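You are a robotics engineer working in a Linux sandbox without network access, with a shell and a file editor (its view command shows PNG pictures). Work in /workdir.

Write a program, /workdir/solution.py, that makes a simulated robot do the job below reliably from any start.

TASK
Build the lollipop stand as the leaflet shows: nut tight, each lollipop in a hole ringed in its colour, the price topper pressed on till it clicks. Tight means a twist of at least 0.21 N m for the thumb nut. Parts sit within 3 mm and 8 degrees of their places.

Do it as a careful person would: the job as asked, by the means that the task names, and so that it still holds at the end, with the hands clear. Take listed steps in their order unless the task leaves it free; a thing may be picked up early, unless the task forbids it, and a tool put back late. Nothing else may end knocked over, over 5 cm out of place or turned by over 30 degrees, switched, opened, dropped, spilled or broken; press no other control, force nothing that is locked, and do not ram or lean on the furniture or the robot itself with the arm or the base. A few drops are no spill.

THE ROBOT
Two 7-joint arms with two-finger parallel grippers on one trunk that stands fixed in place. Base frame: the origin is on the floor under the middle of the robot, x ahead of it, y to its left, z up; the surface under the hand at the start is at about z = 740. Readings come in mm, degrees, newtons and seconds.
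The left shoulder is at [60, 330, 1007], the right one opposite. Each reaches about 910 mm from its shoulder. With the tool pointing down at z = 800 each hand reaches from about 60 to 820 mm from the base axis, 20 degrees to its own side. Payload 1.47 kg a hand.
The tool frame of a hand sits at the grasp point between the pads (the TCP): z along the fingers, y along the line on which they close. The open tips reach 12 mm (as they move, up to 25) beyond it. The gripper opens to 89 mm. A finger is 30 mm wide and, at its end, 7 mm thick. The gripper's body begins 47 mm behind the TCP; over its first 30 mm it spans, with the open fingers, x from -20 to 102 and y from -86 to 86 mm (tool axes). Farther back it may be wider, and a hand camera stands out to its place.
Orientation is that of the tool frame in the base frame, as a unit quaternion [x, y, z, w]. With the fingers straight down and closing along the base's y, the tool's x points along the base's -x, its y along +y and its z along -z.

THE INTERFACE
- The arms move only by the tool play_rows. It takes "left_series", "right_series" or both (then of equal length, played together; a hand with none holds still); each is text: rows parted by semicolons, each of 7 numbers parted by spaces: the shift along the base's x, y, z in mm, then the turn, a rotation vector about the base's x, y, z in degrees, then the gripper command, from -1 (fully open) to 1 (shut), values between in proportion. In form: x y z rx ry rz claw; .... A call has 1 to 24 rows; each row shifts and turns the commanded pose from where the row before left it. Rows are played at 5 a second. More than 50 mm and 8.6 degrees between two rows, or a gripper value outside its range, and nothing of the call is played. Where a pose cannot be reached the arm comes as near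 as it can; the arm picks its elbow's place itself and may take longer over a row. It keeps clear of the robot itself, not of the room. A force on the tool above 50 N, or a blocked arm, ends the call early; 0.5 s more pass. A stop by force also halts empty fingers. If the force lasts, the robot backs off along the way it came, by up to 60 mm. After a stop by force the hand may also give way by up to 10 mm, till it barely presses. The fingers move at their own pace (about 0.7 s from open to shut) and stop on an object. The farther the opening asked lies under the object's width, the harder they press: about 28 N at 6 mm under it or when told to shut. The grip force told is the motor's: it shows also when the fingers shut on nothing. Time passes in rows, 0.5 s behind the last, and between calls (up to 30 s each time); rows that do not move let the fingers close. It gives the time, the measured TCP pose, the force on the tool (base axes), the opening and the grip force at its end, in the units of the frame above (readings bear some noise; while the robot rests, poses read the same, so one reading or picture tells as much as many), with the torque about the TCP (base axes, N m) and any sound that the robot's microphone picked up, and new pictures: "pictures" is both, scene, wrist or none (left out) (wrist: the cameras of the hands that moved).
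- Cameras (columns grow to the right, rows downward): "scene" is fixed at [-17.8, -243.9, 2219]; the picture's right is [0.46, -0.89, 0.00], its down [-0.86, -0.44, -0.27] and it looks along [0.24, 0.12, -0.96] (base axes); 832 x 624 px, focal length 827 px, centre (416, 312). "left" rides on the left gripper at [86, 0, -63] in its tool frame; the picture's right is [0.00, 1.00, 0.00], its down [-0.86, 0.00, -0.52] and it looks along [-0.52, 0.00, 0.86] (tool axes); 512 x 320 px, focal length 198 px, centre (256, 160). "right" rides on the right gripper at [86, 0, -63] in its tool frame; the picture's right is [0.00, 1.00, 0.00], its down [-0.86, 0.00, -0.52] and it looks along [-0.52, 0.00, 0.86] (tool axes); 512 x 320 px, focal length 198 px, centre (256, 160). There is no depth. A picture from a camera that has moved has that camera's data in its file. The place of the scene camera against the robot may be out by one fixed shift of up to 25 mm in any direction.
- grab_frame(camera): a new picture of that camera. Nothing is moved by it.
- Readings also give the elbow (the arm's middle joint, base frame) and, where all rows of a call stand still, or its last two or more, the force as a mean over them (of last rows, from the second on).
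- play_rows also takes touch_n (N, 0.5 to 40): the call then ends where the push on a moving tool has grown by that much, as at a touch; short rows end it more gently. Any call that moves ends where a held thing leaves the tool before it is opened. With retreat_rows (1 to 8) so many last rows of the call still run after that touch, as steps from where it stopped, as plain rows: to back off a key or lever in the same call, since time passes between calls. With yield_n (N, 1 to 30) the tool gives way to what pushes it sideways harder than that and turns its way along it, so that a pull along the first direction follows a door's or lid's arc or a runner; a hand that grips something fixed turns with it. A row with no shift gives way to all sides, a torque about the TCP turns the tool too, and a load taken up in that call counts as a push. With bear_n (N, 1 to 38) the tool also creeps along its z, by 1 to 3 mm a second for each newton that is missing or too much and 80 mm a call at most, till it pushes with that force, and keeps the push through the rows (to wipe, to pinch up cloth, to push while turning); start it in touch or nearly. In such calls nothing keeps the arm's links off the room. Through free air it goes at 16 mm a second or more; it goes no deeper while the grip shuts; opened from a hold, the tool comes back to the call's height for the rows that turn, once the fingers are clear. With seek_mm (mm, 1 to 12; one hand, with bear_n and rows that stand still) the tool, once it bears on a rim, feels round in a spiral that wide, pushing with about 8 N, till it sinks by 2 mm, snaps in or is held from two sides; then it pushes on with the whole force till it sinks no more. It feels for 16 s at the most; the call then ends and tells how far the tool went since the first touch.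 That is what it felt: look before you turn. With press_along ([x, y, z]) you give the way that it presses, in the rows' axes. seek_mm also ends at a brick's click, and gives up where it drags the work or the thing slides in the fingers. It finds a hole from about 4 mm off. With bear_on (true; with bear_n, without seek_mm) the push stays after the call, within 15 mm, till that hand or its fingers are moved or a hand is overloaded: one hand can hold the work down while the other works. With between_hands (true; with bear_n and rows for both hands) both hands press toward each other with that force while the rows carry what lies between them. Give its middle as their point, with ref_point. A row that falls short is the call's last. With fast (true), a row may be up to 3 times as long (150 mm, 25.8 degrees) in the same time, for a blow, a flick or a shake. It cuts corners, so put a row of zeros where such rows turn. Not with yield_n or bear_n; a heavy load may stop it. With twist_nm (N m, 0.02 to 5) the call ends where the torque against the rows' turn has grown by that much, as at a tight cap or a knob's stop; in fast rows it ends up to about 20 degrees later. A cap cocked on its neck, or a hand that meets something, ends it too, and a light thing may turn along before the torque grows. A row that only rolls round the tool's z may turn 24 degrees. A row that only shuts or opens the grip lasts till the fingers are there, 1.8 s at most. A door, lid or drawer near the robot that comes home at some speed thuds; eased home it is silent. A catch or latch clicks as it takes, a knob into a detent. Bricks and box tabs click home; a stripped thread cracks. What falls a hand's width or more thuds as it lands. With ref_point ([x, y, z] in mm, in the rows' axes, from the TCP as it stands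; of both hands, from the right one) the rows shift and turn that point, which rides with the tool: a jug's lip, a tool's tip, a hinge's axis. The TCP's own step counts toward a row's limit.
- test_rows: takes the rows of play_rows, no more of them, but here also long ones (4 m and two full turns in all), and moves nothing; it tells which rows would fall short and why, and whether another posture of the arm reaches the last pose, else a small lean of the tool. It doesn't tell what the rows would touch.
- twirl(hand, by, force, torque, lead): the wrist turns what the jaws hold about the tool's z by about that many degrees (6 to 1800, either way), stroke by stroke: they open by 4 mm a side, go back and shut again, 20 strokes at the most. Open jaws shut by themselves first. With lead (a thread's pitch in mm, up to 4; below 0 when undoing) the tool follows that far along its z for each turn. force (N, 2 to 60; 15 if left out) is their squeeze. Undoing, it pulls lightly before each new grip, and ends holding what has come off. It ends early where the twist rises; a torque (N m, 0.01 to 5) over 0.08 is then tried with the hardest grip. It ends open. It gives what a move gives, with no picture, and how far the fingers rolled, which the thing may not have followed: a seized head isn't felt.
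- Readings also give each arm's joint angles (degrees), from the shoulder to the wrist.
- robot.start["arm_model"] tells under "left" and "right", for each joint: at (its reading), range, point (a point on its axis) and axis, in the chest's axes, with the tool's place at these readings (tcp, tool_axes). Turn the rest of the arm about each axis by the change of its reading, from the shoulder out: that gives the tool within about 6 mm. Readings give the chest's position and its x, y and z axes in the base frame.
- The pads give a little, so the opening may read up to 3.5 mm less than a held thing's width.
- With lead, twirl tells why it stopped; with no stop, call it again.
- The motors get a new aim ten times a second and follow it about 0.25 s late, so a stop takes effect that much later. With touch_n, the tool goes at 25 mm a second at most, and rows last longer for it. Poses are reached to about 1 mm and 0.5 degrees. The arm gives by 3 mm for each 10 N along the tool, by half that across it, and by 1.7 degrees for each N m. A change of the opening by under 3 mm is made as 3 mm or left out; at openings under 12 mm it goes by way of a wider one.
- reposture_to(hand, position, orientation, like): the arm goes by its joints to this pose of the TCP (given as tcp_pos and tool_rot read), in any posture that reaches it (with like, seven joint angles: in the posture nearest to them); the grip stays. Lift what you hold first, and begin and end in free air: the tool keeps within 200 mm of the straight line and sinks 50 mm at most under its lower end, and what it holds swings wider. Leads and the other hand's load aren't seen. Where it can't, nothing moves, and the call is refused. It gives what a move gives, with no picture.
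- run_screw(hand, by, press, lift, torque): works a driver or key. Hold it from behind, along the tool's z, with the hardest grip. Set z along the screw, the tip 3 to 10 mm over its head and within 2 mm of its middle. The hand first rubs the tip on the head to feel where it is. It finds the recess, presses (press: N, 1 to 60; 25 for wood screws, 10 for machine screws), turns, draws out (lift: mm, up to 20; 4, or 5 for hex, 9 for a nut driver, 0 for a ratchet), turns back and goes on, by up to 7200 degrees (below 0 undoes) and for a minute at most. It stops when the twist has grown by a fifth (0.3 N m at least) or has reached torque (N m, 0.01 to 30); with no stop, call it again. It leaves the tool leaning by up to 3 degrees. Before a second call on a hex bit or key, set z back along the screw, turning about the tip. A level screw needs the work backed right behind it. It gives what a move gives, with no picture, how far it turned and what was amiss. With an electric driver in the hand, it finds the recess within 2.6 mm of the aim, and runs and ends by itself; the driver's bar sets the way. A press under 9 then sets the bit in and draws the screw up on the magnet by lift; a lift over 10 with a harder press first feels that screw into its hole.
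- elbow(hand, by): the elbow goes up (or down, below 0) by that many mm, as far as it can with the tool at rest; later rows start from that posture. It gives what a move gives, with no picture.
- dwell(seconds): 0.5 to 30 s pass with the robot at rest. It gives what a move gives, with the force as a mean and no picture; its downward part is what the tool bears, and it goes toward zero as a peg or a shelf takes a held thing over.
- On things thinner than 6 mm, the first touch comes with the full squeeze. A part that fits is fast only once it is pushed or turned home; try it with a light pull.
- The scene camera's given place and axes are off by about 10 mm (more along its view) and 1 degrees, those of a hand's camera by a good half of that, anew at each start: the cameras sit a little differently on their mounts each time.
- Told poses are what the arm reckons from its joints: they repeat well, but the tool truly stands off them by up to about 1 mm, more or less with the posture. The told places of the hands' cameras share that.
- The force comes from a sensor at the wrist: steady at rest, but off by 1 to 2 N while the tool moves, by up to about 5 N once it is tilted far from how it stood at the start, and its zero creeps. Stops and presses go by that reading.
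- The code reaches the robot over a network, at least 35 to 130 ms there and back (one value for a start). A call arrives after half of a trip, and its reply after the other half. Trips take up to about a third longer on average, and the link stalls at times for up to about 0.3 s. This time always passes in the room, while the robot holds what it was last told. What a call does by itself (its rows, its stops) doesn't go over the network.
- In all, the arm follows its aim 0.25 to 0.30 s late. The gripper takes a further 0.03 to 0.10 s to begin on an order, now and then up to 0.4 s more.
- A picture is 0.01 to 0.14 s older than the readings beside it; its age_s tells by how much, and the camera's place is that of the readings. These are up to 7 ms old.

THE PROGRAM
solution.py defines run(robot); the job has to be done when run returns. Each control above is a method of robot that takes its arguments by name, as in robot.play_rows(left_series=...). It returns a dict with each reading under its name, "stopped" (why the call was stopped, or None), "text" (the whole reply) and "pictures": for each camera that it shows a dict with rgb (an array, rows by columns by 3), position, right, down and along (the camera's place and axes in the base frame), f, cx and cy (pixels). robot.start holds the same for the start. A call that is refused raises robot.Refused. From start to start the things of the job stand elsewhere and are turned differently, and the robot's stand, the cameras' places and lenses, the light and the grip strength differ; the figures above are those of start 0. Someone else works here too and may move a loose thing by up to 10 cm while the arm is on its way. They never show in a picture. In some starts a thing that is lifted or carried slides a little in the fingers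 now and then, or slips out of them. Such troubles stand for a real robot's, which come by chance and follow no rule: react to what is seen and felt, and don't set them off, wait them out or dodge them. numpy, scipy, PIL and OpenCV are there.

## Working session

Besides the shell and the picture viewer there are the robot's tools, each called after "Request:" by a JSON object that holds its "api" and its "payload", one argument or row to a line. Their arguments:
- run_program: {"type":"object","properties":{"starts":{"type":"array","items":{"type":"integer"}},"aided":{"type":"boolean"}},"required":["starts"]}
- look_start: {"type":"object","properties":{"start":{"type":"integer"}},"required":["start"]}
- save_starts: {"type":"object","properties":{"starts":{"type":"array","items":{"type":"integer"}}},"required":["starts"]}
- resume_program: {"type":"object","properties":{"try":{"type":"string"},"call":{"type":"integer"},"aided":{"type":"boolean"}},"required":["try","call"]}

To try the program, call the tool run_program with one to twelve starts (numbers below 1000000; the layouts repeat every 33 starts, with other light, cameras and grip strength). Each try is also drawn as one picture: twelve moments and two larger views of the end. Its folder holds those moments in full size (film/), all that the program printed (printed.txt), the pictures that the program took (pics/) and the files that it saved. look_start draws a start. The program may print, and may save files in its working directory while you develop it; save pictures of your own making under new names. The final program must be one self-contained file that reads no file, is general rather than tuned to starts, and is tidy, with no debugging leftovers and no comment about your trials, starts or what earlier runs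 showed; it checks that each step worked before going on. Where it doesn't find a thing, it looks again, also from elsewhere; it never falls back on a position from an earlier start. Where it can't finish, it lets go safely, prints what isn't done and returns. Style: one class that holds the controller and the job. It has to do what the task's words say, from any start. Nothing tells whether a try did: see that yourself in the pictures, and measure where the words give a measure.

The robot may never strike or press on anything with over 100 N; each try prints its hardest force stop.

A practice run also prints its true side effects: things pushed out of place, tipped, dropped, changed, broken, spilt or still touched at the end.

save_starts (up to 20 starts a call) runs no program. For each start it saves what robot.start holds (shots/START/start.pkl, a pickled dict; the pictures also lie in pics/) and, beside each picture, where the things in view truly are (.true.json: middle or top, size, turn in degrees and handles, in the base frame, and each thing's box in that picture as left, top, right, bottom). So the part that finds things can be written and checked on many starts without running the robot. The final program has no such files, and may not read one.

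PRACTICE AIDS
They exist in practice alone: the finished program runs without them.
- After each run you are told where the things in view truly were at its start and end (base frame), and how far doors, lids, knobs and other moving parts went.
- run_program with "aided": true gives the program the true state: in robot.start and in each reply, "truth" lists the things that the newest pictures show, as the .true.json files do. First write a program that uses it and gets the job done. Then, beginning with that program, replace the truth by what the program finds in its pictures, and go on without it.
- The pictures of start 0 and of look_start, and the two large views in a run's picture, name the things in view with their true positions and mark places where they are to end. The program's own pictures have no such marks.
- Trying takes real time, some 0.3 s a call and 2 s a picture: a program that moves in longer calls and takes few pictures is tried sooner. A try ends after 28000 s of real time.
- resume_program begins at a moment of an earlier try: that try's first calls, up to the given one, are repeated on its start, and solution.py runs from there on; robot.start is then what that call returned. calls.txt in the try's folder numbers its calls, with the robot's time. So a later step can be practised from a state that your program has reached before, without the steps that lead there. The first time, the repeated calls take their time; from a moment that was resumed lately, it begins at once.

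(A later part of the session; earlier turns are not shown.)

```bash
cd /workdir && cat src/e_planning.py
```

```text
# ---------------------------------------------------------------- planning

HOVER = 75.0
# How far over a part's base the finger tips keep: clear of a tier's plate, and of the collar once the nut is down.
TIP_HEIGHTS = {"spacer": 2, "large tier": 20, "small tier": 20, "collar": 2, "nut": 5}
SIGN_WIDTH = 4.5
STANDING_LEANS = (0, -10, -20)


def compose(pose, local):
    return pose[0] + pose[1] @ local[0], pose[1] @ local[1]


def inverse(pose):
    return -pose[0] @ pose[1], pose[1].T


def pose_of(thing):
    return thing.place, thing.rot


def put(thing, pose):
    return altered(thing, place=pose[0], rot=pose[1])


def raised(pose, height):
    return pose[0] + height * UP, pose[1]


def backed(pose, distance):
    return pose[0] - distance * pose[1][:, 2], pose[1]


def clearance(pose, gap, solid):
    """How far the gripper keeps from a solid, up to 30 mm."""
    local = (solid[:, :3] - pose[0]) @ pose[1]
    near = np.all((local > vec(-95, -120, -295)) & (local < vec(150, 120, 65)), 1)
    low, high = gripper_boxes(gap).transpose(1, 0, 2)
    outside = np.maximum(np.maximum(low - local[near, None], local[near, None] - high), 0)
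    return np.min(norm(outside) - solid[near, 3:], initial=30.0)


def arm_clearance(arm, joints, solid):
    """How far the forearm and the wrist keep from a solid, for each row of joint angles."""
    place, rot, points, axes = forward(arm, np.radians(joints))
    tall = solid[solid[:, 2] > TABLE + 90]
    if not len(tall):
        return np.full(len(joints), np.inf)
    elbow, wrist, wrist_axis = points[:, 3], points[:, 5], axes[:, 5]
    bones = [np.linspace(elbow, wrist + side * wrist_axis, 12) for side in (-45, 0, 45)]
    bones.append(np.linspace(wrist, place - 200 * rot[:, :, 2], 4))
    away, nearest = cKDTree(tall[:, :3]).query(np.concatenate(bones))
    return (away - tall[nearest, 3]).min(0) - 52


def gripper_corners(gap):
    return np.concatenate([box_corners(low, high) for low, high in gripper_boxes(gap)])


def gripper_solid(pose, gap):
    points = [np.stack(np.meshgrid(*(np.linspace(a, b, int((b - a) / 12) + 2) for a, b in zip(low, high))), -1).reshape(-1, 3)
              for low, high in gripper_boxes(gap)]
    return placed(beads(np.concatenate(points)), *pose)


def above(pose, gaps, floor):
    """The pose, raised as far as it takes to keep the gripper over a floor at these openings."""
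    lowest = pose[0][2] + min((gripper_corners(gap) @ pose[1][2]).min() for gap in gaps)
    return raised(pose, max(floor - lowest, 0.0))


def tightness(room, wanted=8.0, least=1.5):
    """The cost of having only so much room."""
    return np.where(room < least, np.inf, 6 * (np.maximum(wanted - room, 0) / wanted) ** 2)


def reach_costs(arm, poses, solid, lift=0.0):
    """What it costs an arm to take each of some poses, and to stand that much higher."""
    places, rots = (np.array(part) for part in zip(*poses))
    joints, costs = postures(arm, places, rots)
    able = np.flatnonzero(np.isfinite(costs))
    if len(able):
        costs[able] += tightness(arm_clearance(arm, joints[able], solid), 30, 5)
        if lift:
            costs[able] = np.maximum(costs[able], postures(arm, places[able] + lift * UP, rots[able])[1])
    return costs


def descent_room(pose, opening, width, solid):
    """The least room that the gripper has as it comes straight down to a pose and closes."""
    solid = solid[norm(solid[:, :2] - pose[0][:2]) < 300]
    room = min(clearance(pose, gap, solid) for gap in (opening, (opening + width) / 2, width))
    for height in (8, 18, 30, 50, 75, 110, 150):
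        if room > 0 and pose[0][2] + height < solid[:, 2].max(initial=0) + 60:
            room = min(room, clearance(raised(pose, height), opening, solid))
    return room


def shying(pose, grasp, thing, others):
    """A grasp's pose, stepped aside so that the closing fingers nudge a thing away from its neighbours, which roll off if struck."""
    body, across, play = solid_of([thing]), unit(pose[1][:, 1] * vec(1, 1, 0)), (grasp.opening - grasp.width) / 2
    near, solid = [solid_of([t]) for t in others if distance(t, thing) < 35], solid_of(others)

    def cost(step):
        nudge = (pose[0] - thing.place) @ pose[1][:, 1] + step
        if step and (abs(nudge) > play - 3 or descent_room((pose[0] + step * across, pose[1]), grasp.opening, grasp.width, solid) < 1):
            return np.inf
        gaps = [(norm(body[:, None, :3] + nudge * across - other[:, :3]) - body[:, 3:] - other[:, 3]).min() for other in near]
        return np.exp(-np.array(gaps) / 3).sum() + 0.03 * abs(step)
    return pose[0] + min((0, play / 3, -play / 3), key=cost) * across, pose[1]


def make_grasp(pose, opening, width, cost, **more):
    return SimpleNamespace(pose=pose, opening=opening, width=width, cost=cost, **more)


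def upright_grip(kind, place, yaw, lean):
    """The tool's pose round an upright part whose origin is at a place."""
    rot = tool_axes(yaw, lean)
    floor = place[2] + TIP_HEIGHTS[kind]
    pad = vec(max(lean / 3, -8) if lean <= 0 else 1, 0, 24)
    return above((vec(place[0], place[1], floor - 20) - rot @ pad, rot), [30], floor)


def upright_grasps(thing, leans):
    width = 32.0 if thing.kind in ("large tier", "small tier", "collar") else 29.7
    return [make_grasp(upright_grip(thing.kind, thing.place, yaw, lean), opening, width, cost + 0.5 * rank, yaw=yaw, lean=lean)
            for rank, lean in enumerate(leans) for yaw in range(0, 360, 10) for opening, cost in ((50, 0), (40, 1.5))
            if not tipped(thing)]


def crosswise_poses(thing, along, depth, gaps):
    """Tool poses, each with a cost, that close across a lying thing's axis at a point along it."""
    way = thing.rot[:, 2]
    for yaw in azimuth(way) + vec(0, 180):
        for lean in (0, 12, -12, 24, -24, 36, -36):
            for roll in (0, 8, -8, 16, -16):
                rot = turn(roll * way) @ tool_axes(yaw, lean)
                pose = above((thing.place + along * way - (25 - depth) * rot[:, 2], rot), gaps, TABLE + 1.5)
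                yield pose, (np.degrees(np.arcsin(way @ rot[:, 2])) / 22) ** 2 + (lean / 30) ** 2 + (roll / 10) ** 2


def stick_grasps(thing):
    """Grasps across a lollipop's stick; none if it leans so steeply that its head is in the fingers' way."""
    if thing.rot[2, 2] < -0.7:
        return []
    grasps, own = [], placed(thing.solid[:4], *pose_of(thing))
    stick = thing.place + np.arange(25, STICK)[:, None] * thing.rot[:, 2]
    for along, dear in ((43, 0.0), (53, 0.6), (63, 1.5)):
        for opening, depth, narrow in ((26, 14, 0.0), (16, 9, 2.0)):
            for pose, cost in crosswise_poses(thing, along, depth, (opening, 4)):
                local = (stick - pose[0]) @ pose[1]
                bite = np.sum((np.abs(local[:, 0]) < 14) & (local[:, 2] < tip_reach(4) - 3.5))
                if bite >= 10 and np.abs(local[int(along) - 25, 1]) < opening / 2 - 4.5 and clearance(pose, 4, own) > 0.5:
                    grasps.append(make_grasp(pose, opening, 4.0, cost + dear + narrow + (28 - bite) / 8))
    return grasps


def head_grasps(thing):
    grasps = []
    for yaw in azimuth(thing.rot[:, 2]) + np.array([0, 15, -15, 30, -30])[:, None] + vec(0, 180):
        for side in yaw:
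            for lean in (0, 15, -15, 30, -30, 45, -45):
                for roll in (0, 15, -15, 28, -28):
                    rot = tool_axes(side, lean) @ turn(roll * EX)
                    pose = above((thing.place - 15 * rot[:, 2], rot), (38, 25), TABLE + 1.5)
                    x, y, z = (thing.place - pose[0]) @ rot
                    if z < 21 and abs(x) < 9 and abs(y) < 3:
                        grasps.append(make_grasp(pose, 38, 2 * HEAD, 2 + (lean / 30) ** 2 + (roll / 15) ** 2))
    return grasps


def socket_grasps(thing):
    sign = placed(thing.solid[thing.solid[:, 2] > 40], *pose_of(thing))
    return [make_grasp(pose, opening, 25.0, cost + narrow) for opening, narrow in ((44, 0.0), (35, 1.5))
            for pose, cost in crosswise_poses(thing, 7, 11, (opening, 25))
            if ((thing.place + 7 * thing.rot[:, 2] - pose[0]) @ pose[1])[2] < 21 and clearance(pose, 25, sign) > 4]


def stem_grasps(thing):
    ends = placed(thing.solid[thing.solid[:, 3] < 4], *pose_of(thing))
    return [make_grasp(pose, 22, 8.0, cost + 3) for along in (29, 33) for depth in (6, 3)
            for pose, cost in crosswise_poses(thing, along, depth, (22, 8))
            if ((thing.place + along * thing.rot[:, 2] - pose[0]) @ pose[1])[2] < 23
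            and min(clearance(pose, gap, ends) for gap in (22, 8)) > 1]


def sign_grasps(thing):
    """Grasps from above on the sign of a topper that stands."""
    return [make_grasp(compose(pose_of(thing), taking), 30, SIGN_WIDTH, 0.0, lean=lean)
            for lean in STANDING_LEANS for taking in taking_poses(thing.kind, None, lean)]


def rim_grasps(thing):
    """Grasps across a part that lies on its rim; the more they lean, the nearer to upright they can set it."""
    radius, height = SLEEVES[thing.kind]
    return [make_grasp(pose, 2 * radius + 14, 2 * radius, 4 * pose[1][2, 2] ** 4)
            for pose, _ in crosswise_poses(thing, height / 2, 8, (2 * radius + 14, 2 * radius)) if abs(pose[1][2, 1]) < 0.01]


def lengthwise_grasps(thing):
    """Grasps that need no room beside a lying thing: they close along its head or socket, one finger over its stem."""
    way, level = thing.rot[:, 2], heading(azimuth(thing.rot[:, 2]))
    if thing.kind == "topper":
        middle, width, opening, least, slopes, skews = 7, 14.0, 26, -7, [np.degrees(np.arcsin(way[2]))], [0]
    else:
        middle, width, opening, least, slopes, skews = 0, 2 * HEAD, 33, -3.8, (20, 14, 7, 0), (0, 15, -15, 35, -35)
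    centre, grasps = thing.place + middle * way, []
    stem = placed(thing.solid[thing.solid[:, 3] > 0][1:], *pose_of(thing))
    for slope, skew, side, lean in product(slopes, skews, (90, -90), (0, 12, -12, 24, -24)):
        rot = turn(slope * np.cross(level, UP)) @ tool_axes(azimuth(way) + side + skew, lean)
        for aside in (0, 7, -7):
            for bite in np.arange(4, least, -1.0):
                pose = centre - rot @ vec(aside, 0, tip_reach(width) - bite), rot
                if above(pose, [opening], TABLE + 1.5)[0][2] == pose[0][2] and clearance(pose, width, stem) > 0.4:
                    grasps.append(make_grasp(pose, opening, width, 5 + (4 - bite) / 2 + abs(lean) / 20 + abs(aside) / 10))
                    break
    return grasps


def all_grasps(thing):
    """Every way of taking a thing that serves to move it."""
    if thing.kind in COLOURS:
        return stick_grasps(thing) + head_grasps(thing) + lengthwise_grasps(thing)
    if thing.kind == "topper":
        return sign_grasps(thing) if on_socket(thing) else socket_grasps(thing) + stem_grasps(thing) + lengthwise_grasps(thing)
    return rim_grasps(thing) if tipped(thing) else upright_grasps(thing, (0, -12, 15, -24, 30, -35, 42))


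def best_grasp(arms, grasps, solid, sequel=lambda hand, grasp: (0.0, None), limit=np.inf):
    """The cheapest grasp that a hand can reach and has room for, or None.

    The sequel gives the cost of what follows a grasp, and the plan for it."""
    if not grasps:
        return None
    options = [(cost + grasp.cost, hand, grasp) for hand, arm in arms.items()
               for cost, grasp in zip(reach_costs(arm, [g.pose for g in grasps], solid, HOVER), grasps)]
    best = None
    for cost, hand, grasp in sorted(options, key=lambda option: option[0]):
        if cost >= limit:
            break
        later, plan = sequel(hand, grasp)
        if cost + later < limit:
            cost += later + tightness(descent_room(grasp.pose, grasp.opening, grasp.width, solid))
            if cost < limit:
                best, limit = altered(grasp, hand=hand, cost=float(cost), plan=plan), cost
    return best


def delivery_costs(arm, poses, gap, solid, lift):
    """What it costs an arm to bring a thing down to each of some tool poses and to open there."""
    costs = reach_costs(arm, poses, solid, lift)
    for k in np.flatnonzero(np.isfinite(costs)):
        costs[k] += tightness(min(clearance(raised(poses[k], height), gap, solid) for height in (0, 25)))
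    return costs


def blindness(poses, targets, solid):
    """The cost of how nearly the view from each tool pose's camera to its target is blocked."""
    eyes = np.array([place + rot @ CAMERA for place, rot in poses])
    rays = targets + np.arange(30, 150, 5.0)[:, None, None] * unit(eyes - targets)
    away, nearest = cKDTree(solid[:, :3]).query(rays)
    return tightness((away - solid[nearest, 3]).min(0), 18, 9)


def axial_grip(kind, lean):
    """A lollipop's or the topper's pose in the hand that sets it upright with this lean of the tool."""
    rot = turn(lean * EY)
    if kind == "topper":
        return 10 * UP + SIGN * rot[:, 2], rot @ turn(180 * EY)
    return 15 * UP, rot


def taking_poses(kind, giving, lean):
    """The poses in which the second hand may take a thing from the first; all in the thing's frame."""
    if kind == "topper":
        turns = [np.eye(3), turn(180 * UP)]
    else:
        turns = [frame(UP, giving[1][:, 2])]
    return [compose((0 * UP, rot), inverse(axial_grip(kind, lean))) for rot in turns]


def passing_room(giving, opening, taking):
    """The room between two grippers that hold one thing, as the second comes on and the first opens."""
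    first = gripper_solid(giving, opening)
    return min(clearance(backed(taking, distance), 45, first) for distance in (0, 30))


def meeting(arms, giver, held, taking, solid, edge):
    """The giving hand's pose at which both arms meet easily: low over a free part of the table, and far from its edge."""
    taker, taking = OTHER[giver], compose(pose_of(held), taking)
    pair = frame(UP + taking[1][:, 2], UP - taking[1][:, 2])
    options = [(vec(x, y, z), skew) for x in edge + vec(70, 130, 190, 250, 310) for y in range(-250, 301, 50)
               for z in (860, 910, 970, 1040) for skew in (0, 25, -25)]
    rots = {skew: frame(-UP, heading(skew - 90 * SIDE[giver])) @ pair.T for skew in (0, 25, -25)}
    poses = [(middle - rots[skew] @ held.place, rots[skew]) for middle, skew in options]
    costs = np.array([(z - 860) / 90 + ((edge + 310 - x) / 80) ** 2 + (y / 300) ** 2 + abs(skew) / 40
                      for (x, y, z), skew in options])
    costs += reach_costs(arms[giver], poses, solid) + reach_costs(arms[taker], [compose(p, taking) for p in poses], solid)
    tree, best, limit = cKDTree(solid[:, :3]), None, np.inf
    for k in np.argsort(costs):
        if costs[k] >= limit:
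            break
        carried = solid_of([put(held, compose(poses[k], pose_of(held)))])[:, :3]
        tools = [backed(tool, way) for tool in (poses[k], compose(poses[k], taking)) for way in (0, 30, 60)]
        room = min(tree.query(carried)[0].min() - 20, *(clearance(tool, 45, solid) for tool in tools),
                   *(tool[0][2] + (gripper_corners(45) @ tool[1][2]).min() - TABLE for tool in tools),
                   *(tree.query(backed(tool, WRIST)[0])[0] - 125 for tool in tools))
        under = solid[norm(solid[:, :2] - options[k][0][:2]) < 70, 2].max(initial=TABLE) - TABLE
        cost = costs[k] + tightness(room, 30, 12) + min(under / 25, 3)
        if cost < limit:
            best, limit = poses[k], cost
    return best


def at_rest(thing):
    """A thing as it lies once it is let go on the bare table."""
    way = thing.rot[:, 2]
    if thing.kind in LYING and not on_socket(thing):
        return put(thing, (vec(*thing.place[:2], TABLE + HEAD), swing(way, directions(azimuth(way), RESTING)[0]) @ thing.rot))
    return make_thing(thing.kind, vec(*solid_of([thing])[:, :2].mean(0), TABLE), swing(way, UP) @ thing.rot)


def setting_down(held, tool, gap):
    """The tool's height and axes at which what it holds comes nearest to rest on the table.

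    A part comes to stand, and so does the topper if it is held by its sign."""
    if held.kind in LYING and held.width != SIGN_WIDTH:
        rots = [tool_axes(0, lean) for lean in sorted(range(-69, 46, 3), key=abs)] + [tool[1]]
    else:
        rots = [min((tool_axes(0, lean) for lean in range(-58, 43)), key=lambda rot: -abs(rot[2] @ held.rot[:, 2]))]
    load, options = solid_of([held]), []
    for rank, rot in enumerate(rots):
        heights = load[:, :3] @ rot[2]
        lowest = min((heights - load[:, 3]).min(), (gripper_corners(min(gap, held.width)) @ rot[2]).min() - 0.5)
        options.append((heights.mean() - lowest + 0.1 * rank, TABLE - lowest, rot))
    return min(options, key=lambda option: option[0])[1:]


def free_spot(arms, hand, users, held, tool, gap, solid, axis, edge):
    """The tool's pose that lays a held thing on a free spot, away from the stand's axis and in the users' easy reach."""
    height, rot = setting_down(held, tool, gap)
    body = placed(solid_of([held]), 0 * UP, rot)
    middle = (body[:, :3].min(0) + body[:, :3].max(0)) / 2 * vec(1, 1, 0)
    size = norm(body[:, :2] - middle[:2]).max()
    spots = grid_points(vec(max(edge + 60, 330) + min(size, 70), -480), vec(700, 700), 20, height).reshape(-1, 3)
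    costs = tightness(cKDTree(solid[:, :2]).query(spots[:, :2])[0] - size, 60, 10) + norm(spots - tool[0]) / 400
    costs += tightness(norm(spots[:, :2] - axis[:2]) - size - 92, 110, 30)
    for user in users:
        far = norm(spots[:, :2] - arms[user].points[0, :2])
        costs += (np.maximum(far - 560, 0) / 70) ** 2 + (np.maximum(330 - far, 0) / 60) ** 2 + 30 * (far > 690)
    best, limit = None, np.inf
    for k in np.argsort(costs)[:200]:
        if costs[k] < limit:
            poses = [(spots[k] - spin @ middle, spin @ rot) for spin in turn(np.arange(0, 360, 20.0)[:, None] * UP)]
            retaking = [(vec(*spots[k, :2], TABLE + 26), tool_axes(yaw)) for yaw in (0, 180)]
            total = costs[k] + delivery_costs(arms[hand], poses, gap, solid, HOVER)
            total += sum(min(reach_costs(arms[user], retaking, solid).min(), 20) for user in users)
            if total.min() < limit:
                best, limit = poses[total.argmin()], total.min()
    return best


def viewpoints(arm, target, distance, count, solid, roofs):
    """Tool poses, in the order to take them, from which the hand's camera looks at a target from several sides.

    If the target has things over it, the camera looks in under them."""
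    options = [(yaw, lean) for lean in ((0, 15, 30) if roofs else (0, -15, -30)) for yaw in range(0, 360, 10)]
    poses = []
    for yaw, lean in options:
        rot = tool_axes(yaw, lean)
        aside = 25 * (-1) ** (yaw // 10)
        poses.append((target - rot @ (CAMERA + aside * EY + distance * vec(-0.52, 0, 0.86)), rot))
    yaws, leans = np.array(options).T
    costs = 3 * reach_costs(arm, poses, solid) + np.abs(leans) / 10
    if roofs:
        costs += 2 * blindness(poses, target, solid_of(roofs))
    for k in np.flatnonzero(np.isfinite(costs)):
        costs[k] += tightness(clearance(poses[k], FULL_GAP, solid), 25, 12)
    chosen = []
    while len(chosen) < count and np.isfinite(costs.min()):
        chosen.append(costs.argmin())
        apart_by = yaws - yaws[chosen[-1]]
        costs += 5 * np.exp(-(wrap(apart_by) / 45) ** 2) + 1.5 * np.exp(-(wrap(apart_by, 90) / 12) ** 2)
        costs[chosen[-1]] = np.inf
    return sorted((poses[k] for k in chosen), key=lambda pose: postures(arm, *pose)[0][0, 6])
```

```bash
cd /workdir && cat src/a_geometry.py src/n_seeing.py
```

```text
"""Builds the lollipop stand: threads the parts on the post, tightens the nut,
stands each lollipop in a hole of its colour and presses the price topper on.

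Lengths are in mm and angles in degrees; places are in the robot's base frame.
"""
from itertools import product
from types import SimpleNamespace

import cv2
import numpy as np
from scipy.spatial import cKDTree
from scipy.spatial.transform import Rotation

HANDS = ("left", "right")
OTHER = {"left": "right", "right": "left"}
SIDE = {"left": 1.0, "right": -1.0}
EX, EY, UP = np.eye(3)
DOWN = np.diag([-1.0, 1.0, -1.0])
FULL_GAP = 88.8
WRIST = 247.0


# ---------------------------------------------------------------- geometry

def vec(*values):
    return np.array(values, float)


def norm(v):
    return np.linalg.norm(v, axis=-1)


def unit(v):
    v = np.asarray(v, float)
    return v / np.maximum(norm(v), 1e-9)[..., None]


def heading(angle):
    """The level unit vector(s) at this azimuth."""
    a = np.radians(angle)
    return np.stack([np.cos(a), np.sin(a), np.zeros_like(a)], -1)


def azimuth(v):
    return np.degrees(np.arctan2(v[..., 1], v[..., 0]))


def wrap(angle, period=360.0):
    return (angle + period / 2) % period - period / 2


def turn(rotvec):
    return Rotation.from_rotvec(rotvec, degrees=True).as_matrix()


def rotvec(matrix):
    return Rotation.from_matrix(matrix).as_rotvec(degrees=True)


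def swing(a, b):
    """The shortest rotation that takes direction a to direction b."""
    axis = np.cross(a, b)
    return turn(unit(axis) * np.degrees(np.arctan2(norm(axis), a @ b)))


def frame(z, x):
    """The axes with this z, and with an x as near as may be to the given one."""
    z = unit(z)
    y = unit(np.cross(z, x))
    return np.stack([np.cross(y, z), y, z], -1)


def across(axis):
    """Two unit vectors square to an axis and to each other."""
    return frame(axis, EX if abs(axis[0]) < 0.8 else EY).T[:2]


def tool_axes(yaw, lean=0.0):
    """The tool pointing down with its camera looking toward yaw; a lean above 0 lowers the camera."""
    return turn(yaw * UP) @ turn(-lean * EY) @ DOWN


# -------------------------------------------------------------- kinematics

def arm_from_model(model, chest, chest_axes):
    return SimpleNamespace(
        mishaps=[],
        at=np.radians(model["at"]),
        points=np.array(model["point"]) @ chest_axes + chest,
        axes=unit(np.array(model["axis"]) @ chest_axes),
        tcp=np.array(model["tcp"]) @ chest_axes + chest,
        tool=Rotation.from_matrix((np.array(model["tool_axes"]) @ chest_axes).T).as_matrix())


def forward(arm, joints):
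    """Tool places, tool axes, joint points and joint axes for rows of joint angles (radians)."""
    rot, shift = np.tile(np.eye(3), (len(joints), 1, 1)), np.zeros((len(joints), 3))
    points, axes = [], []
    for k, (point, axis) in enumerate(zip(arm.points, arm.axes)):
        points.append(rot @ point + shift)
        axes.append(rot @ axis)
        skew = np.cross(np.eye(3), axis)
        angle = (joints[:, k] - arm.at[k])[:, None, None]
        rot = rot @ (np.eye(3) + np.sin(angle) * skew + (1 - np.cos(angle)) * skew @ skew)
        shift = points[-1] - rot @ point
    return rot @ arm.tcp + shift, rot @ arm.tool, np.stack(points, 1), np.stack(axes, 1)


def nearer(arm, joints, places, rots, free=slice(7)):
    """Moves rows of joint angles (radians) by one least step toward tool poses; gives how far off they were."""
    place, rot, points, axes = forward(arm, joints)
    error = np.hstack([(places - place) / 300, np.radians(rotvec(rots @ rot.transpose(0, 2, 1)))])
    jac = np.concatenate([np.cross(axes, place[:, None] - points) / 300, axes], 2)[:, free]
    step = np.linalg.solve(jac @ jac.transpose(0, 2, 1) + 2e-3 * np.eye(jac.shape[1]), jac @ error[..., None])[..., 0]
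    joints[:, free] += step / np.maximum(1, np.abs(step).max(1) / 0.4)[:, None]
    return norm(error)


def tracked(arm, start, poses):
    """The joint angles (degrees) that an arm goes through as it follows some poses with the least motion."""
    joints, rows = np.radians([start]), []
    for place, rot in poses:
        for _ in range(2):
            nearer(arm, joints, place, rot)
        rows.append(np.degrees(joints[0]))
    return np.array(rows)


def postures(arm, places, rots):
    """Elbow-up joint angles (degrees) for tool poses, and a cost for each.

    The cost is inf out of reach, and raised near the poses at which the arm has had a mishap."""
    places, rots = np.reshape(places, (-1, 3)), np.reshape(rots, (-1, 3, 3))
    sense = np.sign(arm.axes[0, 2])
    bearing = azimuth(places - 200 * rots[:, :, 2] - arm.points[0])
    roll = wrap(bearing - azimuth(rots[:, :, 0] + np.cross(rots[:, :, 1], -UP)))
    joints = np.tile(vec(0, 15, 0, 105, 0, 60, 0), (len(places), 1))
    joints[:, 0], joints[:, 6] = sense * bearing, sense * roll
    joints = np.radians(joints)
    for _ in range(24):
        error = nearer(arm, joints, places, rots, [0, 1, 3, 4, 5, 6])
        if error.max() < 1e-3:
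            break
    joints = wrap(np.degrees(joints))
    elbow, twist, bend, roll = joints[:, 3], np.abs(joints[:, 4]), joints[:, 5], np.abs(joints[:, 6])
    other_arm = arm.points[0, :2] * vec(1, -1)
    apart_by = np.minimum(norm(places[:, :2] - other_arm), norm((places - WRIST * rots[:, :, 2])[:, :2] - other_arm))
    strain = np.stack([(roll - 100) / 25, (50 - elbow) / 25, (elbow - 155) / 15, (30 - bend) / 15,
                       (twist - 75) / 30, (bend - 130) / 20, (290 - apart_by) / 25], 1)
    cost = (np.maximum(strain, 0) ** 2).sum(1)
    for place, rot in arm.mishaps:
        cost += 6 * np.exp(-(norm(places - place) / 30) ** 2 - (norm(rotvec(rots @ rot.T)) / 22) ** 2)
    unfit = (error > 5e-3) | (roll > 135) | (elbow < 22) | (elbow > 174) | (bend < 10) | (twist > 125) | (apart_by < 230)
    return joints, np.where(unfit, np.inf, cost)


def split_rotation(rot):
    """A tool orientation as the lean of its z from straight down (a rotation vector) and its yaw."""
    lean = swing(-UP, rot[:, 2])
    return rotvec(lean), azimuth(-(lean.T @ rot)[:, 0])


    # ---------------------------------------------------------------- seeing

    def view(self, hand):
        """A hand camera's newest picture."""
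        if hand not in (self.state["pictures"] or {}):
            self.move(hand, look=True)
        view = make_view(self.state["pictures"][hand], hand, self.pose(hand), self.opening(hand), self.mounts[hand])
        if hand in self.balance:
            find_tones(view, self.balance[hand])
        return view

    def view_past_load(self, hand):
        return behind(self.view(hand), [self.carried(hand)] if self.held[hand] is not None else [])

    def built(self):
        return self.stack + [self.standing(hole) for hole in self.planted]

    def solid(self, without=None):
        return solid_of([t for t in self.loose + self.built() if t is not without])

    def carried(self, hand):
        """What a hand holds, where it is now."""
        return put(self.held[hand], compose(self.pose(hand), pose_of(self.held[hand])))

    def gauges(self):
        """The topmost two of the parts that show well where the stand is."""
        return [t for t in self.stack if t.kind in GAUGES][-2:]

    def follow(self, fits):
        """Moves the stand to where fits of its gauges show it. Each tier has play on the post, and so a turn of its own."""
        for gauge, seen in zip(self.gauges(), fits):
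            if credibility(seen) > 0.5:
                spin = wrap(azimuth(seen.rot[:, 0]) - azimuth(gauge.rot[:, 0]), 90) * (gauge.kind in RINGS)
                for part in [gauge, self.stack[0]] if gauge.kind == "large tier" and abs(spin) > 8 else [gauge]:
                    part.rot = turn(spin * UP) @ part.rot
                for part in self.stack:
                    part.place = vec(*seen.place[:2], part.place[2])

    def find_stand(self, views, region):
        """Finds the stand again by its widest part, wherever in a region it has got to. Gives how far that is."""
        widest = self.stack[2 * (len(self.stack) > 2)]
        was = widest.place
        places = [(was, 0)] + candidates(views, widest.kind, region, 2, was[2])
        seen = max((examine(views, widest.kind, place, yaw, level=was[2]) for place, yaw in places), key=lambda t: t.support)
        if credibility(seen) < 0.5:
            raise Setback("the stand is not to be seen")
        self.follow([examine(views, t.kind, vec(*seen.place[:2], t.place[2]), 0, level=t.place[2]) for t in self.gauges()])
        return norm(widest.place - was)

    def scan(self, passes):
        """Pictures of the table from above, taken with both hands."""
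        views, solid = [], self.solid()
        self.gap = dict.fromkeys(HANDS, FULL_GAP)
        for x, yaw, stops in passes:
            for y in stops:
                height = 1010 + 50 * (len(self.stack) > len(COLUMN) + 1)
                poses = {h: (vec(x, y - 300 + 300 * SIDE[h], height), tool_axes(yaw, -31)) for h in HANDS}
                if min(clearance(pose, FULL_GAP, solid) for pose in poses.values()) > 25:
                    self.play({h: self.route(h, poses[h], height) for h in HANDS}, look=True)
                    views += [self.view(h) for h in HANDS]
        return views

    def calibrate(self, views):
        """Learns each camera's colour cast and mounting, and where the table begins, from the first pictures of it."""
        for hand in HANDS:
            self.balance[hand] = table_colour([v for v in views if v.hand == hand])
        for view in views:
            find_tones(view, self.balance[view.hand])
        marks = [altered(t, views=views) for t in detect(views, ("foot", "large tier", "block"), WHOLE_TABLE, rough=True)]
        fit(marks, (14, 8, 5, 3, 2), self.mounts)
        self.references = detect(views, [k for k in SEARCH if k not in COLOURS], WHOLE_TABLE)
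        self.references = [t for t in self.references if t.kind not in ("leaflet", "topper", "peg block")]
        fit(self.references, (3, 2), self.mounts)
        self.edge = near_edge(views)

    def missing(self):
        known = [t.kind for t in self.loose + self.built()]
        return [kind for kind, count in COUNTS.items() if known.count(kind) < count]

    def count_planted(self, views):
        """Notes in which holes some views show a lollipop."""
        for hole in [*self.planted, *(hole for colour in COLOURS for hole in self.holes(colour))]:
            stands = shows(self.standing(hole), views)
            if stands:
                self.planted.add(hole)
            elif stands is False:
                self.planted.discard(hole)

    def survey(self):
        """Finds everything on the table; while something is missing, looks again from elsewhere."""
        views = []
        for passes in SURVEYS:
            views = views[-12:] + self.scan(passes)
            if not self.balance:
                self.calibrate(views)
            if not self.stack:
                self.stack = detect(views, ["foot"], WHOLE_TABLE)
            elif self.find_stand(views, WHOLE_TABLE) > 4:
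                self.sighted.clear()
            if len(self.stack) > len(COLUMN):
                self.count_planted(views)
            known = self.loose if passes is not SURVEYS[0] else []
            found = detect(views, [k for k in SEARCH if k != "foot"], WHOLE_TABLE, self.built() + known)
            found = [drooping(t, self.edge) for t in found]
            self.loose = known + found
            for thing in self.loose + self.stack:
                thing.views = []
            for thing in filter(vague, found):
                hand = "left" if thing.place[1] > 0 else "right"
                self.look_closer(hand, thing)
                self.park(hand)
            if not self.missing():
                return
        if len(self.stack) > 2 and set(self.missing()) & set(COLOURS):
            self.search_stand(views)

    def look_round(self, hand, target, distance, count, roofs=()):
        """Pictures of a place from several sides."""
        self.park(OTHER[hand])
        self.gap[hand] = FULL_GAP
        views = []
        for pose in viewpoints(self.arms[hand], target, distance, count, self.solid(), roofs):
            self.travel(hand, pose, look=True)
            views.append(self.view(hand))
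        return views

    def roofs(self, place):
        """The stand's tiers that reach over a place."""
        return [t for t in self.stack if t.kind in RINGS and t.place[2] > place[2]
                and norm(t.place[:2] - place[:2]) < norm(t.solid[:, :2]).max() + HEAD]

    def find_near(self, views, kinds, place):
        """Adds what views show round a place to the loose things: on the table, and on the tiers up to the place's height."""
        tiers, found = [t for t in self.stack if t.kind in RINGS], []
        for k, level in enumerate([TABLE] + [t.place[2] + 16 for t in tiers if t.place[2] < place[2]]):
            found += detect([behind(view, tiers[k:]) for view in views], kinds, (place[:2] - 150, place[:2] + 150),
                            self.loose + self.built() + found, level=level)
            found = [altered(drooping(t, self.edge), views=[]) for t in found if t.stick > 0.12]
        self.loose += found
        return found

    def search_stand(self, views):
        """Looks for lollipops that have rolled under the stand's rim, or have fallen on its tiers."""
        axis = self.stack[0].place
        for hand in HANDS:
            for angle in vec(30, 90, 150) * SIDE[hand]:
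                target = axis + 82 * heading(angle) + HEAD * UP
                views = views + self.look_round(hand, target, 230, 2, self.roofs(target))
        self.park(hand)
        self.find_near(views, COLOURS, axis + POST_TOP * UP)

    def look_closer(self, hand, thing):
        """Finds a loose thing afresh from nearby, within the distance that it may have been moved; else gives None."""
        views = self.look_round(hand, thing.place, 230, 3, self.roofs(thing.place))
        self.loose = [t for t in self.loose if t is not thing]
        found = self.find_near(views, [thing.kind], vec(*thing.place[:2], thing.place[2] if thing.kind in COLOURS else TABLE))
        return min(found, key=lambda t: norm(t.place - thing.place), default=None)

    def sight_stand(self, hand):
        """Measures with one hand's camera just where the stand is and how it is turned."""
        for _ in range(3):
            if hand in self.sighted:
                return
            axis = self.stack[0].place
            views = self.look_round(hand, axis + 90 * UP, 215 + 40 * bool(self.planted), 4)
            if self.find_stand(views, (axis[:2] - 150, axis[:2] + 150)) < 15:
                marks = [altered(t, views=views) for t in self.gauges()]
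                fit(self.references + marks, (5, 3, 2, 1.5), self.mounts)
                if credibility(marks[-1]) < 0.8:
                    raise Setback("the stand is not to be seen")
                self.references = self.references[:9] + marks
                self.follow(marks)
                if marks[-1].kind == "foot":
                    self.stack[0].rot = turn(post_yaw(views, self.stack[0].place) * UP)
                self.sighted.add(hand)
        if hand not in self.sighted:
            raise Setback("the stand does not stay where it is")
```

```bash
cd /workdir && cat lg; ./lg 053_start211 280 330 | cut -c1-260
```

```text
#!/bin/bash
# lg RUN FROM TO [grep]: log lines between two call numbers
awk -v a=$2 -v b=$3 '{ if ($1 ~ /^[0-9]+$/) n=$1+0 } n>=a && n<=b' /workdir/runs/$1*/log.txt | sed -E 's/ J\[[^]]*\] e[0-9]+//g; s/ M\[[^]]*\]//g; s/press_along=\[0, 0, -1\]//; s/stopped in row.*TOUCH/T/; s/ +/ /g; s/mounts .*//' | grep -E "${4:-.}" | cut -c1-${W:-190}
 280 test left hand would fall short: row 18, 19, 20, 21, 22, 23 (row 18: the arm is stretched; short by 13.0 mm and 4.0 degrees; another posture of the arm reaches the last pose)
 281 test left hand would fall short: row 17, 18, 19, 20 (row 17: the arm is stretched; short by 12.0 mm and 4.0 degrees; another posture of the arm reaches the last pose)
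 283 test left hand would fall short: row 16, 17, 18, 19, 20, 21, 22, 23 (row 16: the arm is stretched; short by 17.0 mm and 6.0 degrees; another posture of the arm reaches the last pose)
 284 test left hand would fall short: row 14, 15, 16, 17, 18, 19, 20, 21, 22, 23 (row 14: the arm is stretched; short by 17.0 mm and 6.0 degrees; another posture of the arm reaches the last 
 285 test left hand would fall short: row 22 (row 22: the arm is stretched; short by 11.0 mm and 3.0 degrees; another posture of the arm reaches the last pose)
 286 test left hand would fall short: row 20 (row 20: the arm is stretched; short by 12.0 mm and 3.0 degrees; another posture of the arm reaches the last pose)
 287 test left hand would fall short: row 21, 22 (row 21: the arm is stretched; short by 32.0 mm and 9.0 degrees; another posture of the arm reaches the last pose)
 288 test left hand would fall short: row 19, 20 (row 19: the arm is stretched; short by 3.0 mm and 1.0 degrees; another posture of the arm reaches the last pose)
 289 test left hand would fall short: row 20, 21, 22, 23 (row 20: the arm is stretched; short by 28.0 mm and 7.0 degrees; another posture of the arm reaches the last pose)
 290 test left hand would fall short: row 19, 20 (row 19: the arm is stretched; short by 28.0 mm and 7.0 degrees; another posture of the arm reaches the last pose)
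 291 test left hand would fall short: row 18, 19, 20, 21, 22, 23 (row 18: the arm is stretched; short by 4.0 mm and 1.0 degrees; another posture of the arm reaches the last pose)
 292 test left hand would fall short: row 16, 17, 18, 19, 20, 21, 22, 23 (row 16: the arm is stretched; short by 4.0 mm and 1.0 degrees; another posture of the arm reaches the last pose)
 293 609.2 r24 l [621.4,-106.6,997.1] g24.8 F[-0.1,-0.1,-0.1] 
 294 610.4 r3 [pic] l [626.2,-154.4,947.2] g24.8 F[3.1,-9.8,24.1] 
 295 test left hand would fall short: row 2, 3 (row 2: the arm is stretched; short by 32.0 mm and 0.0 degrees; another posture of the arm reaches the last pose)
 296 test left hand would fall short: row 2, 3 (row 2: the arm is stretched; short by 32.0 mm and 0.0 degrees; another posture of the arm reaches the last pose)
 297 test left hand would fall short: row 1, 2, 3, 4 (row 1: the arm is stretched; short by 5.0 mm and 0.0 degrees; another posture of the arm reaches the last pose)
 298 test left hand would fall short: row 1, 2, 3, 4 (row 1: the arm is stretched; short by 5.0 mm and 0.0 degrees; another posture of the arm reaches the last pose)
 301 619.9 r24 l [308.6,411.1,1091.9] g24.8 F[0.1,0.0,-0.6] 
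 302 620.7 r1 l [308.2,411.0,1120.0] g24.8 F[0.1,0.0,-0.4] 
 303 622.0 reposture_to r0 l [309.9,559.6,1040.3] g24.8 F[0.1,-0.4,-0.3] 
 304 test left hand would fall short: row 19 (row 19: the arm is stretched; short by 41.0 mm and 5.0 degrees; another posture of the arm reaches the last pose)
 305 test left hand would fall short: row 18 (row 18: the arm is stretched; short by 41.0 mm and 5.0 degrees; another posture of the arm reaches the last pose)
 306 test left hand would fall short: row 19, 20 (row 19: the arm is stretched; short by 33.0 mm and 4.0 degrees; another posture of the arm reaches the last pose)
 307 test left hand would fall short: row 17, 18 (row 17: the arm is stretched; short by 33.0 mm and 4.0 degrees; another posture of the arm reaches the last pose)
 308 test left hand would fall short: row 18, 19, 20, 21, 22, 23 (row 18: the arm is stretched; short by 34.0 mm and 4.0 degrees; another posture of the arm reaches the last pose)
 309 test left hand would fall short: row 16, 17, 18 (row 16: the arm is stretched; short by 34.0 mm and 4.0 degrees; another posture of the arm reaches the last pose)
 310 test left hand would fall short: row 22 (row 22: the arm is stretched; short by 12.0 mm and 1.0 degrees; another posture of the arm reaches the last pose)
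 311 test left hand would fall short: row 22 (row 22: the arm is stretched; short by 12.0 mm and 1.0 degrees; another posture of the arm reaches the last pose)
 312 test left hand would fall short: row 21, 22 (row 21: the arm is stretched; short by 36.0 mm and 3.0 degrees; another posture of the arm reaches the last pose)
 313 test left hand would fall short: row 21, 22 (row 21: the arm is stretched; short by 36.0 mm and 3.0 degrees; another posture of the arm reaches the last pose)
 314 test left hand would fall short: row 20, 21, 22 (row 20: the arm is stretched; short by 24.0 mm and 2.0 degrees; another posture of the arm reaches the last pose)
 315 test left hand would fall short: row 20, 21, 22 (row 20: the arm is stretched; short by 24.0 mm and 2.0 degrees; another posture of the arm reaches the last pose)
 316 test left hand would fall short: row 19, 20, 21, 22, 23 (row 19: the arm is stretched; short by 20.0 mm and 2.0 degrees; another posture of the arm reaches the last pose)
 317 test left hand would fall short: row 18, 19, 20, 21, 22, 23 (row 18: the arm is stretched; short by 20.0 mm and 2.0 degrees; another posture of the arm reaches the last pose)
!! SETBACK the left hand finds no way to where it is needed
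# free_hands @317
 318 628.5 r1 r [309.3,-559.0,1041.1] g40.8 F[-0.5,-0.2,0.3] 
## lay_down left @318
 320 635.6 r16 l [546.5,650.2,864.3] g24.8 F[0.2,0.9,-2.2] 
 321 636.8 r3 l [546.5,650.2,803.7] g24.8 F[0.5,0.7,-1.2] 
 322 638.8 r7 touch_n=2.5 l [545.8,650.4,782.8] g24.8 F[0.3,0.7,-1.6] 
 323 640.5 r1 l [546.3,649.0,782.4] g42.8 F[0.6,0.6,-1.7] 
 324 641.7 r3 l [546.4,649.4,856.7] g42.8 F[0.0,0.8,-2.1] heard: thud
 => lay_down [] cpu2.6
 326 645.8 r16 l [310.1,559.4,1040.1] g42.8 F[-0.3,-0.1,-0.4] heard: thud, thud, thud, thud
# survey @326
 327 649.0 r13 [pic] l [470.0,99.5,1009.8] g88.7 F[0.1,0.0,-0.4] r [469.5,-499.4,1010.6] g88.7 F[-0.7,-0.5,-0.1] 
 328 651.0 r6 [pic] l [469.1,290.6,1010.2] g88.7 F[0.3,-0.5,-0.1] r [469.2,-309.1,1011.1] g88.7 F[-0.6,-0.2,0.3] 
 329 653.0 r6 [pic] l [469.5,480.0,1010.8] g88.7 F[0.2,-0.1,-0.2] r [469.3,-119.4,1010.6] g88.7 F[-0.7,0.0,0.4] 
 330 657.0 r17 [pic] l [568.7,560.2,1010.2] g88.7 F[-0.4,-0.6,0.3] r [568.0,-39.5,1010.7] g88.7 F[-0.7,-0.3,0.4] 
```

```bash
cd /workdir && W=230 ./lg 053_start211 236 280 | grep -v "test " ; grep -nE "^ *(293|294|320|322|323) " runs/053_start211/log.txt | cut -c1-330; ls runs/053_start211 runs/053_start211/v | head -150 | tr '\n' ' '
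```

```text
 236 540.6 r4 [pic] l [520.8,-109.0,914.3] g24.8 F[0.1,0.3,-0.6] 
## aim_stick left [ 520.3 -110.2 794. ] [[-0.9 -0.5 0. ]
 [-0.5 0.9 0. ]
 [ 0. 0. -1. ]] @236
 237 541.8 r3 [pic] l [523.6,-98.7,901.0] g24.8 F[0.2,0.2,-0.3] 
 => aim_stick hole [ 520.3 -110.2 794. ] tip [ 0.2 -0.3 89.5] head [7.1 0.1 7.3] cpu0.1
 238 542.9 r1 l [527.9,-105.7,896.2] g24.8 F[0.2,0.4,-0.6] 
 239 543.8 r2 l [527.9,-106.8,890.0] g24.8 F[0.0,0.2,-0.4] 
 240 544.8 r2 l [527.5,-106.0,890.3] g24.8 F[-0.2,0.2,-0.4] 
TIGHT 241 insert/plant left small tier* 1.9 2/2 ends 7.2 1.9
 241 546.0 r11 touch_n=3 l [527.4,-106.0,889.5] g24.8 F[0.0,0.0,0.0] T
 242 547.3 r4 [pic] l [526.7,-105.8,915.7] g24.8 F[0.2,0.0,-0.7] 
## aim_stick left [ 520.5 -110.1 794. ] [[-0.9 -0.5 0. ]
 [-0.5 0.9 0. ]
 [ 0. 0. -1. ]] @242
 243 548.4 r2 [pic] l [530.2,-94.9,906.4] g24.8 F[0.1,0.1,-0.4] 
 => aim_stick hole [ 520.5 -110.1 794. ] tip [-2.7 -0.6 93.5] head [ 1. 0. 11.1] cpu0.1
 244 549.5 r2 l [520.8,-110.3,900.6] g24.8 F[0.2,-0.2,-0.5] 
 245 550.5 r2 l [520.3,-109.9,894.9] g24.8 F[0.3,0.2,-0.5] 
 246 551.5 r2 l [520.8,-111.1,894.8] g24.8 F[0.2,0.1,-0.6] 
 247 552.4 r2 l [519.3,-110.3,894.7] g24.8 F[0.3,0.1,-0.8] 
 248 555.0 r11 touch_n=3 l [519.2,-110.6,875.7] g24.8 F[0.2,-0.2,0.1] T
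 249 556.0 r1 l [519.2,-110.6,875.6] g38.1 F[0.0,-0.1,-0.5] 
 250 557.4 r4 [pic] l [519.1,-110.3,921.4] g38.1 F[0.0,0.1,-0.7] 
# plant red @250
## pick red[ 321.3 -512.7 752.5] az5 el-7 s0.72 grasp(right [ 363.8 -509. 766.5] lean[0. 0. 0.] yaw-175 o16 w4.0 c3.3) @250
 251 559.6 elbow r0 by=300 l [519.3,-110.1,921.2] g38.1 F[0.1,0.1,-0.3] left hand out of reach, approached as far as the arm can: row 1
 253 565.2 r24 l [310.8,560.2,1040.7] g38.1 F[0.3,-0.1,-0.3] 
 255 567.9 r6 [pic] r [363.8,-508.6,842.7] g43.9 F[-0.6,-0.1,0.2] 
 256 568.9 r1 r [363.9,-508.6,842.7] g16.0 F[-0.4,-0.2,0.5] 
 257 569.7 r1 r [364.0,-509.2,800.1] g16.0 F[-0.3,-0.4,0.4] 
TIGHT 258 descend/pick right block 5.4 3/3 ends 16.0 5.4
 258 571.7 r7 touch_n=5 r [363.8,-508.9,766.9] g16.0 F[-0.5,0.1,0.3] 
 259 572.6 r1 r [363.8,-508.9,767.0] g4.1 F[-0.4,0.3,0.1] 
 260 573.6 r2 r [363.8,-509.2,779.4] g4.1 F[-0.4,-0.2,-0.2] 
 261 574.8 r3 r [363.8,-509.0,842.0] g4.1 F[-0.9,-0.1,0.1] 
 => pick ['red[-42.6 -0. 14.8] az0 el7 s0.89'] cpu0.3
## hand_over right -10 pose([ 2.6 0. -14.8] lean[ 0. 170. 0.] yaw-180) @261
 264 581.2 r21 r [584.7,207.0,847.6] g4.1 F[-0.4,0.1,-0.1] 
 266 584.6 r10 l [584.7,285.8,911.7] g44.9 F[0.1,-0.4,0.1] 
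 267 586.4 r2 [pic] l [584.8,284.5,910.4] g44.9 F[-0.2,-0.4,-0.1] r [585.1,206.8,847.3] g4.1 F[-0.7,0.0,0.1] 
 268 587.2 r1 l [586.1,285.0,903.7] g44.9 F[-0.1,-0.6,0.4] 
 269 589.1 r7 touch_n=4 l [584.6,266.2,874.1] g44.9 F[-0.2,-0.5,0.2] 
 270 590.3 r1 l [585.1,266.6,874.4] g24.8 F[0.4,-0.9,0.1] 
 271 591.3 r1 r [584.8,206.9,847.3] g25.8 F[-0.6,0.1,0.7] 
 272 592.6 r3 r [584.5,171.0,896.0] g25.8 F[-0.7,-0.4,0.2] 
 276 598.2 r19 r [310.3,-558.7,1041.1] g25.8 F[-0.7,-0.1,0.4] 
 => hand_over ['red[ 0. 0. 15.] az180 el80 s0.89'] cpu1.7
383:   293  609.2  r24   l [621.4,-106.6,997.1] g24.8 F[-0.1,-0.1,-0.1] J[23,47,27,50,-14,76,-3] e1171 
384:   294  610.4  r3  [pic] l [626.2,-154.4,947.2] g24.8 F[3.1,-9.8,24.1] J[30,58,26,39,-19,74,-15] e1122 
410:   320  635.6  r16   l [546.5,650.2,864.3] g24.8 F[0.2,0.9,-2.2] J[-15,66,5,50,-56,112,131] e1079 
412:   322  638.8  r7 touch_n=2.5  l [545.8,650.4,782.8] g24.8 F[0.3,0.7,-1.6] M[0.11,0.18,0.1] J[-14,76,3,45,-54,109,135] e1029 
413:   323  640.5  r1   l [546.3,649.0,782.4] g42.8 F[0.6,0.6,-1.7] J[-14,76,3,45,-54,109,135] e1029 
runs/053_start211: calls.txt film film.png log.txt pics printed.txt snap0000.pkl snap0007.pkl snap0043.pkl snap0062.pkl snap0083.pkl snap0108.pkl snap0127.pkl snap0167.pkl snap0200.pkl snap0250.pkl snap0326.pkl snap0385.pkl snap0440.pkl snap0444.pkl snap0505.pkl snap0507.pkl snap0568.pkl snap0570.pkl snap0627.pkl snap0629.pkl snap0692.pkl snap0694.pkl snap0749.pkl snap0751.pkl snap0811.pkl snap0814.pkl solution.py v views.pkl  runs/053_start211/v: 002_left.png 002_right.png 003_left.png 003_right.png 004_left.png 004_right.png 005_left.png 005_right.png 006_left.png 006_right.png 007_left.png 007_right.png 013_left.png 015_left.png 017_left.png 020_left.png 023_left.png 033_left.png 043_left.png 045_left.png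 052_left.png 062_left.png 064_left.png 073_left.png 083_left.png 087_left.png 098_left.png 108_left.png 110_left.png 119_left.png 127_left.png 131_right.png 149_left.png 157_left.png 167_left.png 171_right.png 184_left.png 184_right.png 194_left.png 195_left.png 200_left.png 205_right.png 216_left.png 216_right.png 229_left.png 230_left.png 236_left.png 237_left.png 242_left.png 243_left.png 250_left.png 255_right.png 267_left.png 267_right.png 327_left.png 327_right.png 328_left.png 328_right.png 329_left.png 329_right.png 330_left.png 330_right.png 331_left.png 331_right.png 332_left.png 332_right.png 333_left.png 333_right.png 334_left.png 334_right.png 335_left.png 335_right.png 336_left.png 336_right.png 337_left.png 337_right.png 338_left.png 338_right.png 339_left.png 339_right.png 340_left.png 340_right.png 341_left.png 341_right.png 342_left.png 342_right.png 343_left.png 343_right.png 344_left.png 344_right.png 351_left.png 354_left.png 356_left.png 358_left.png 362_left.png 366_left.png 370_right.png 372_right.png 374_right.png 377_right.png 381_right.png 387_right.png 407_right.png 410_right.png 412_right.png 414_right.png 420_left.png 431_left.png 431_right.png 445_left.png 445_right.png 446_left.png 
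```

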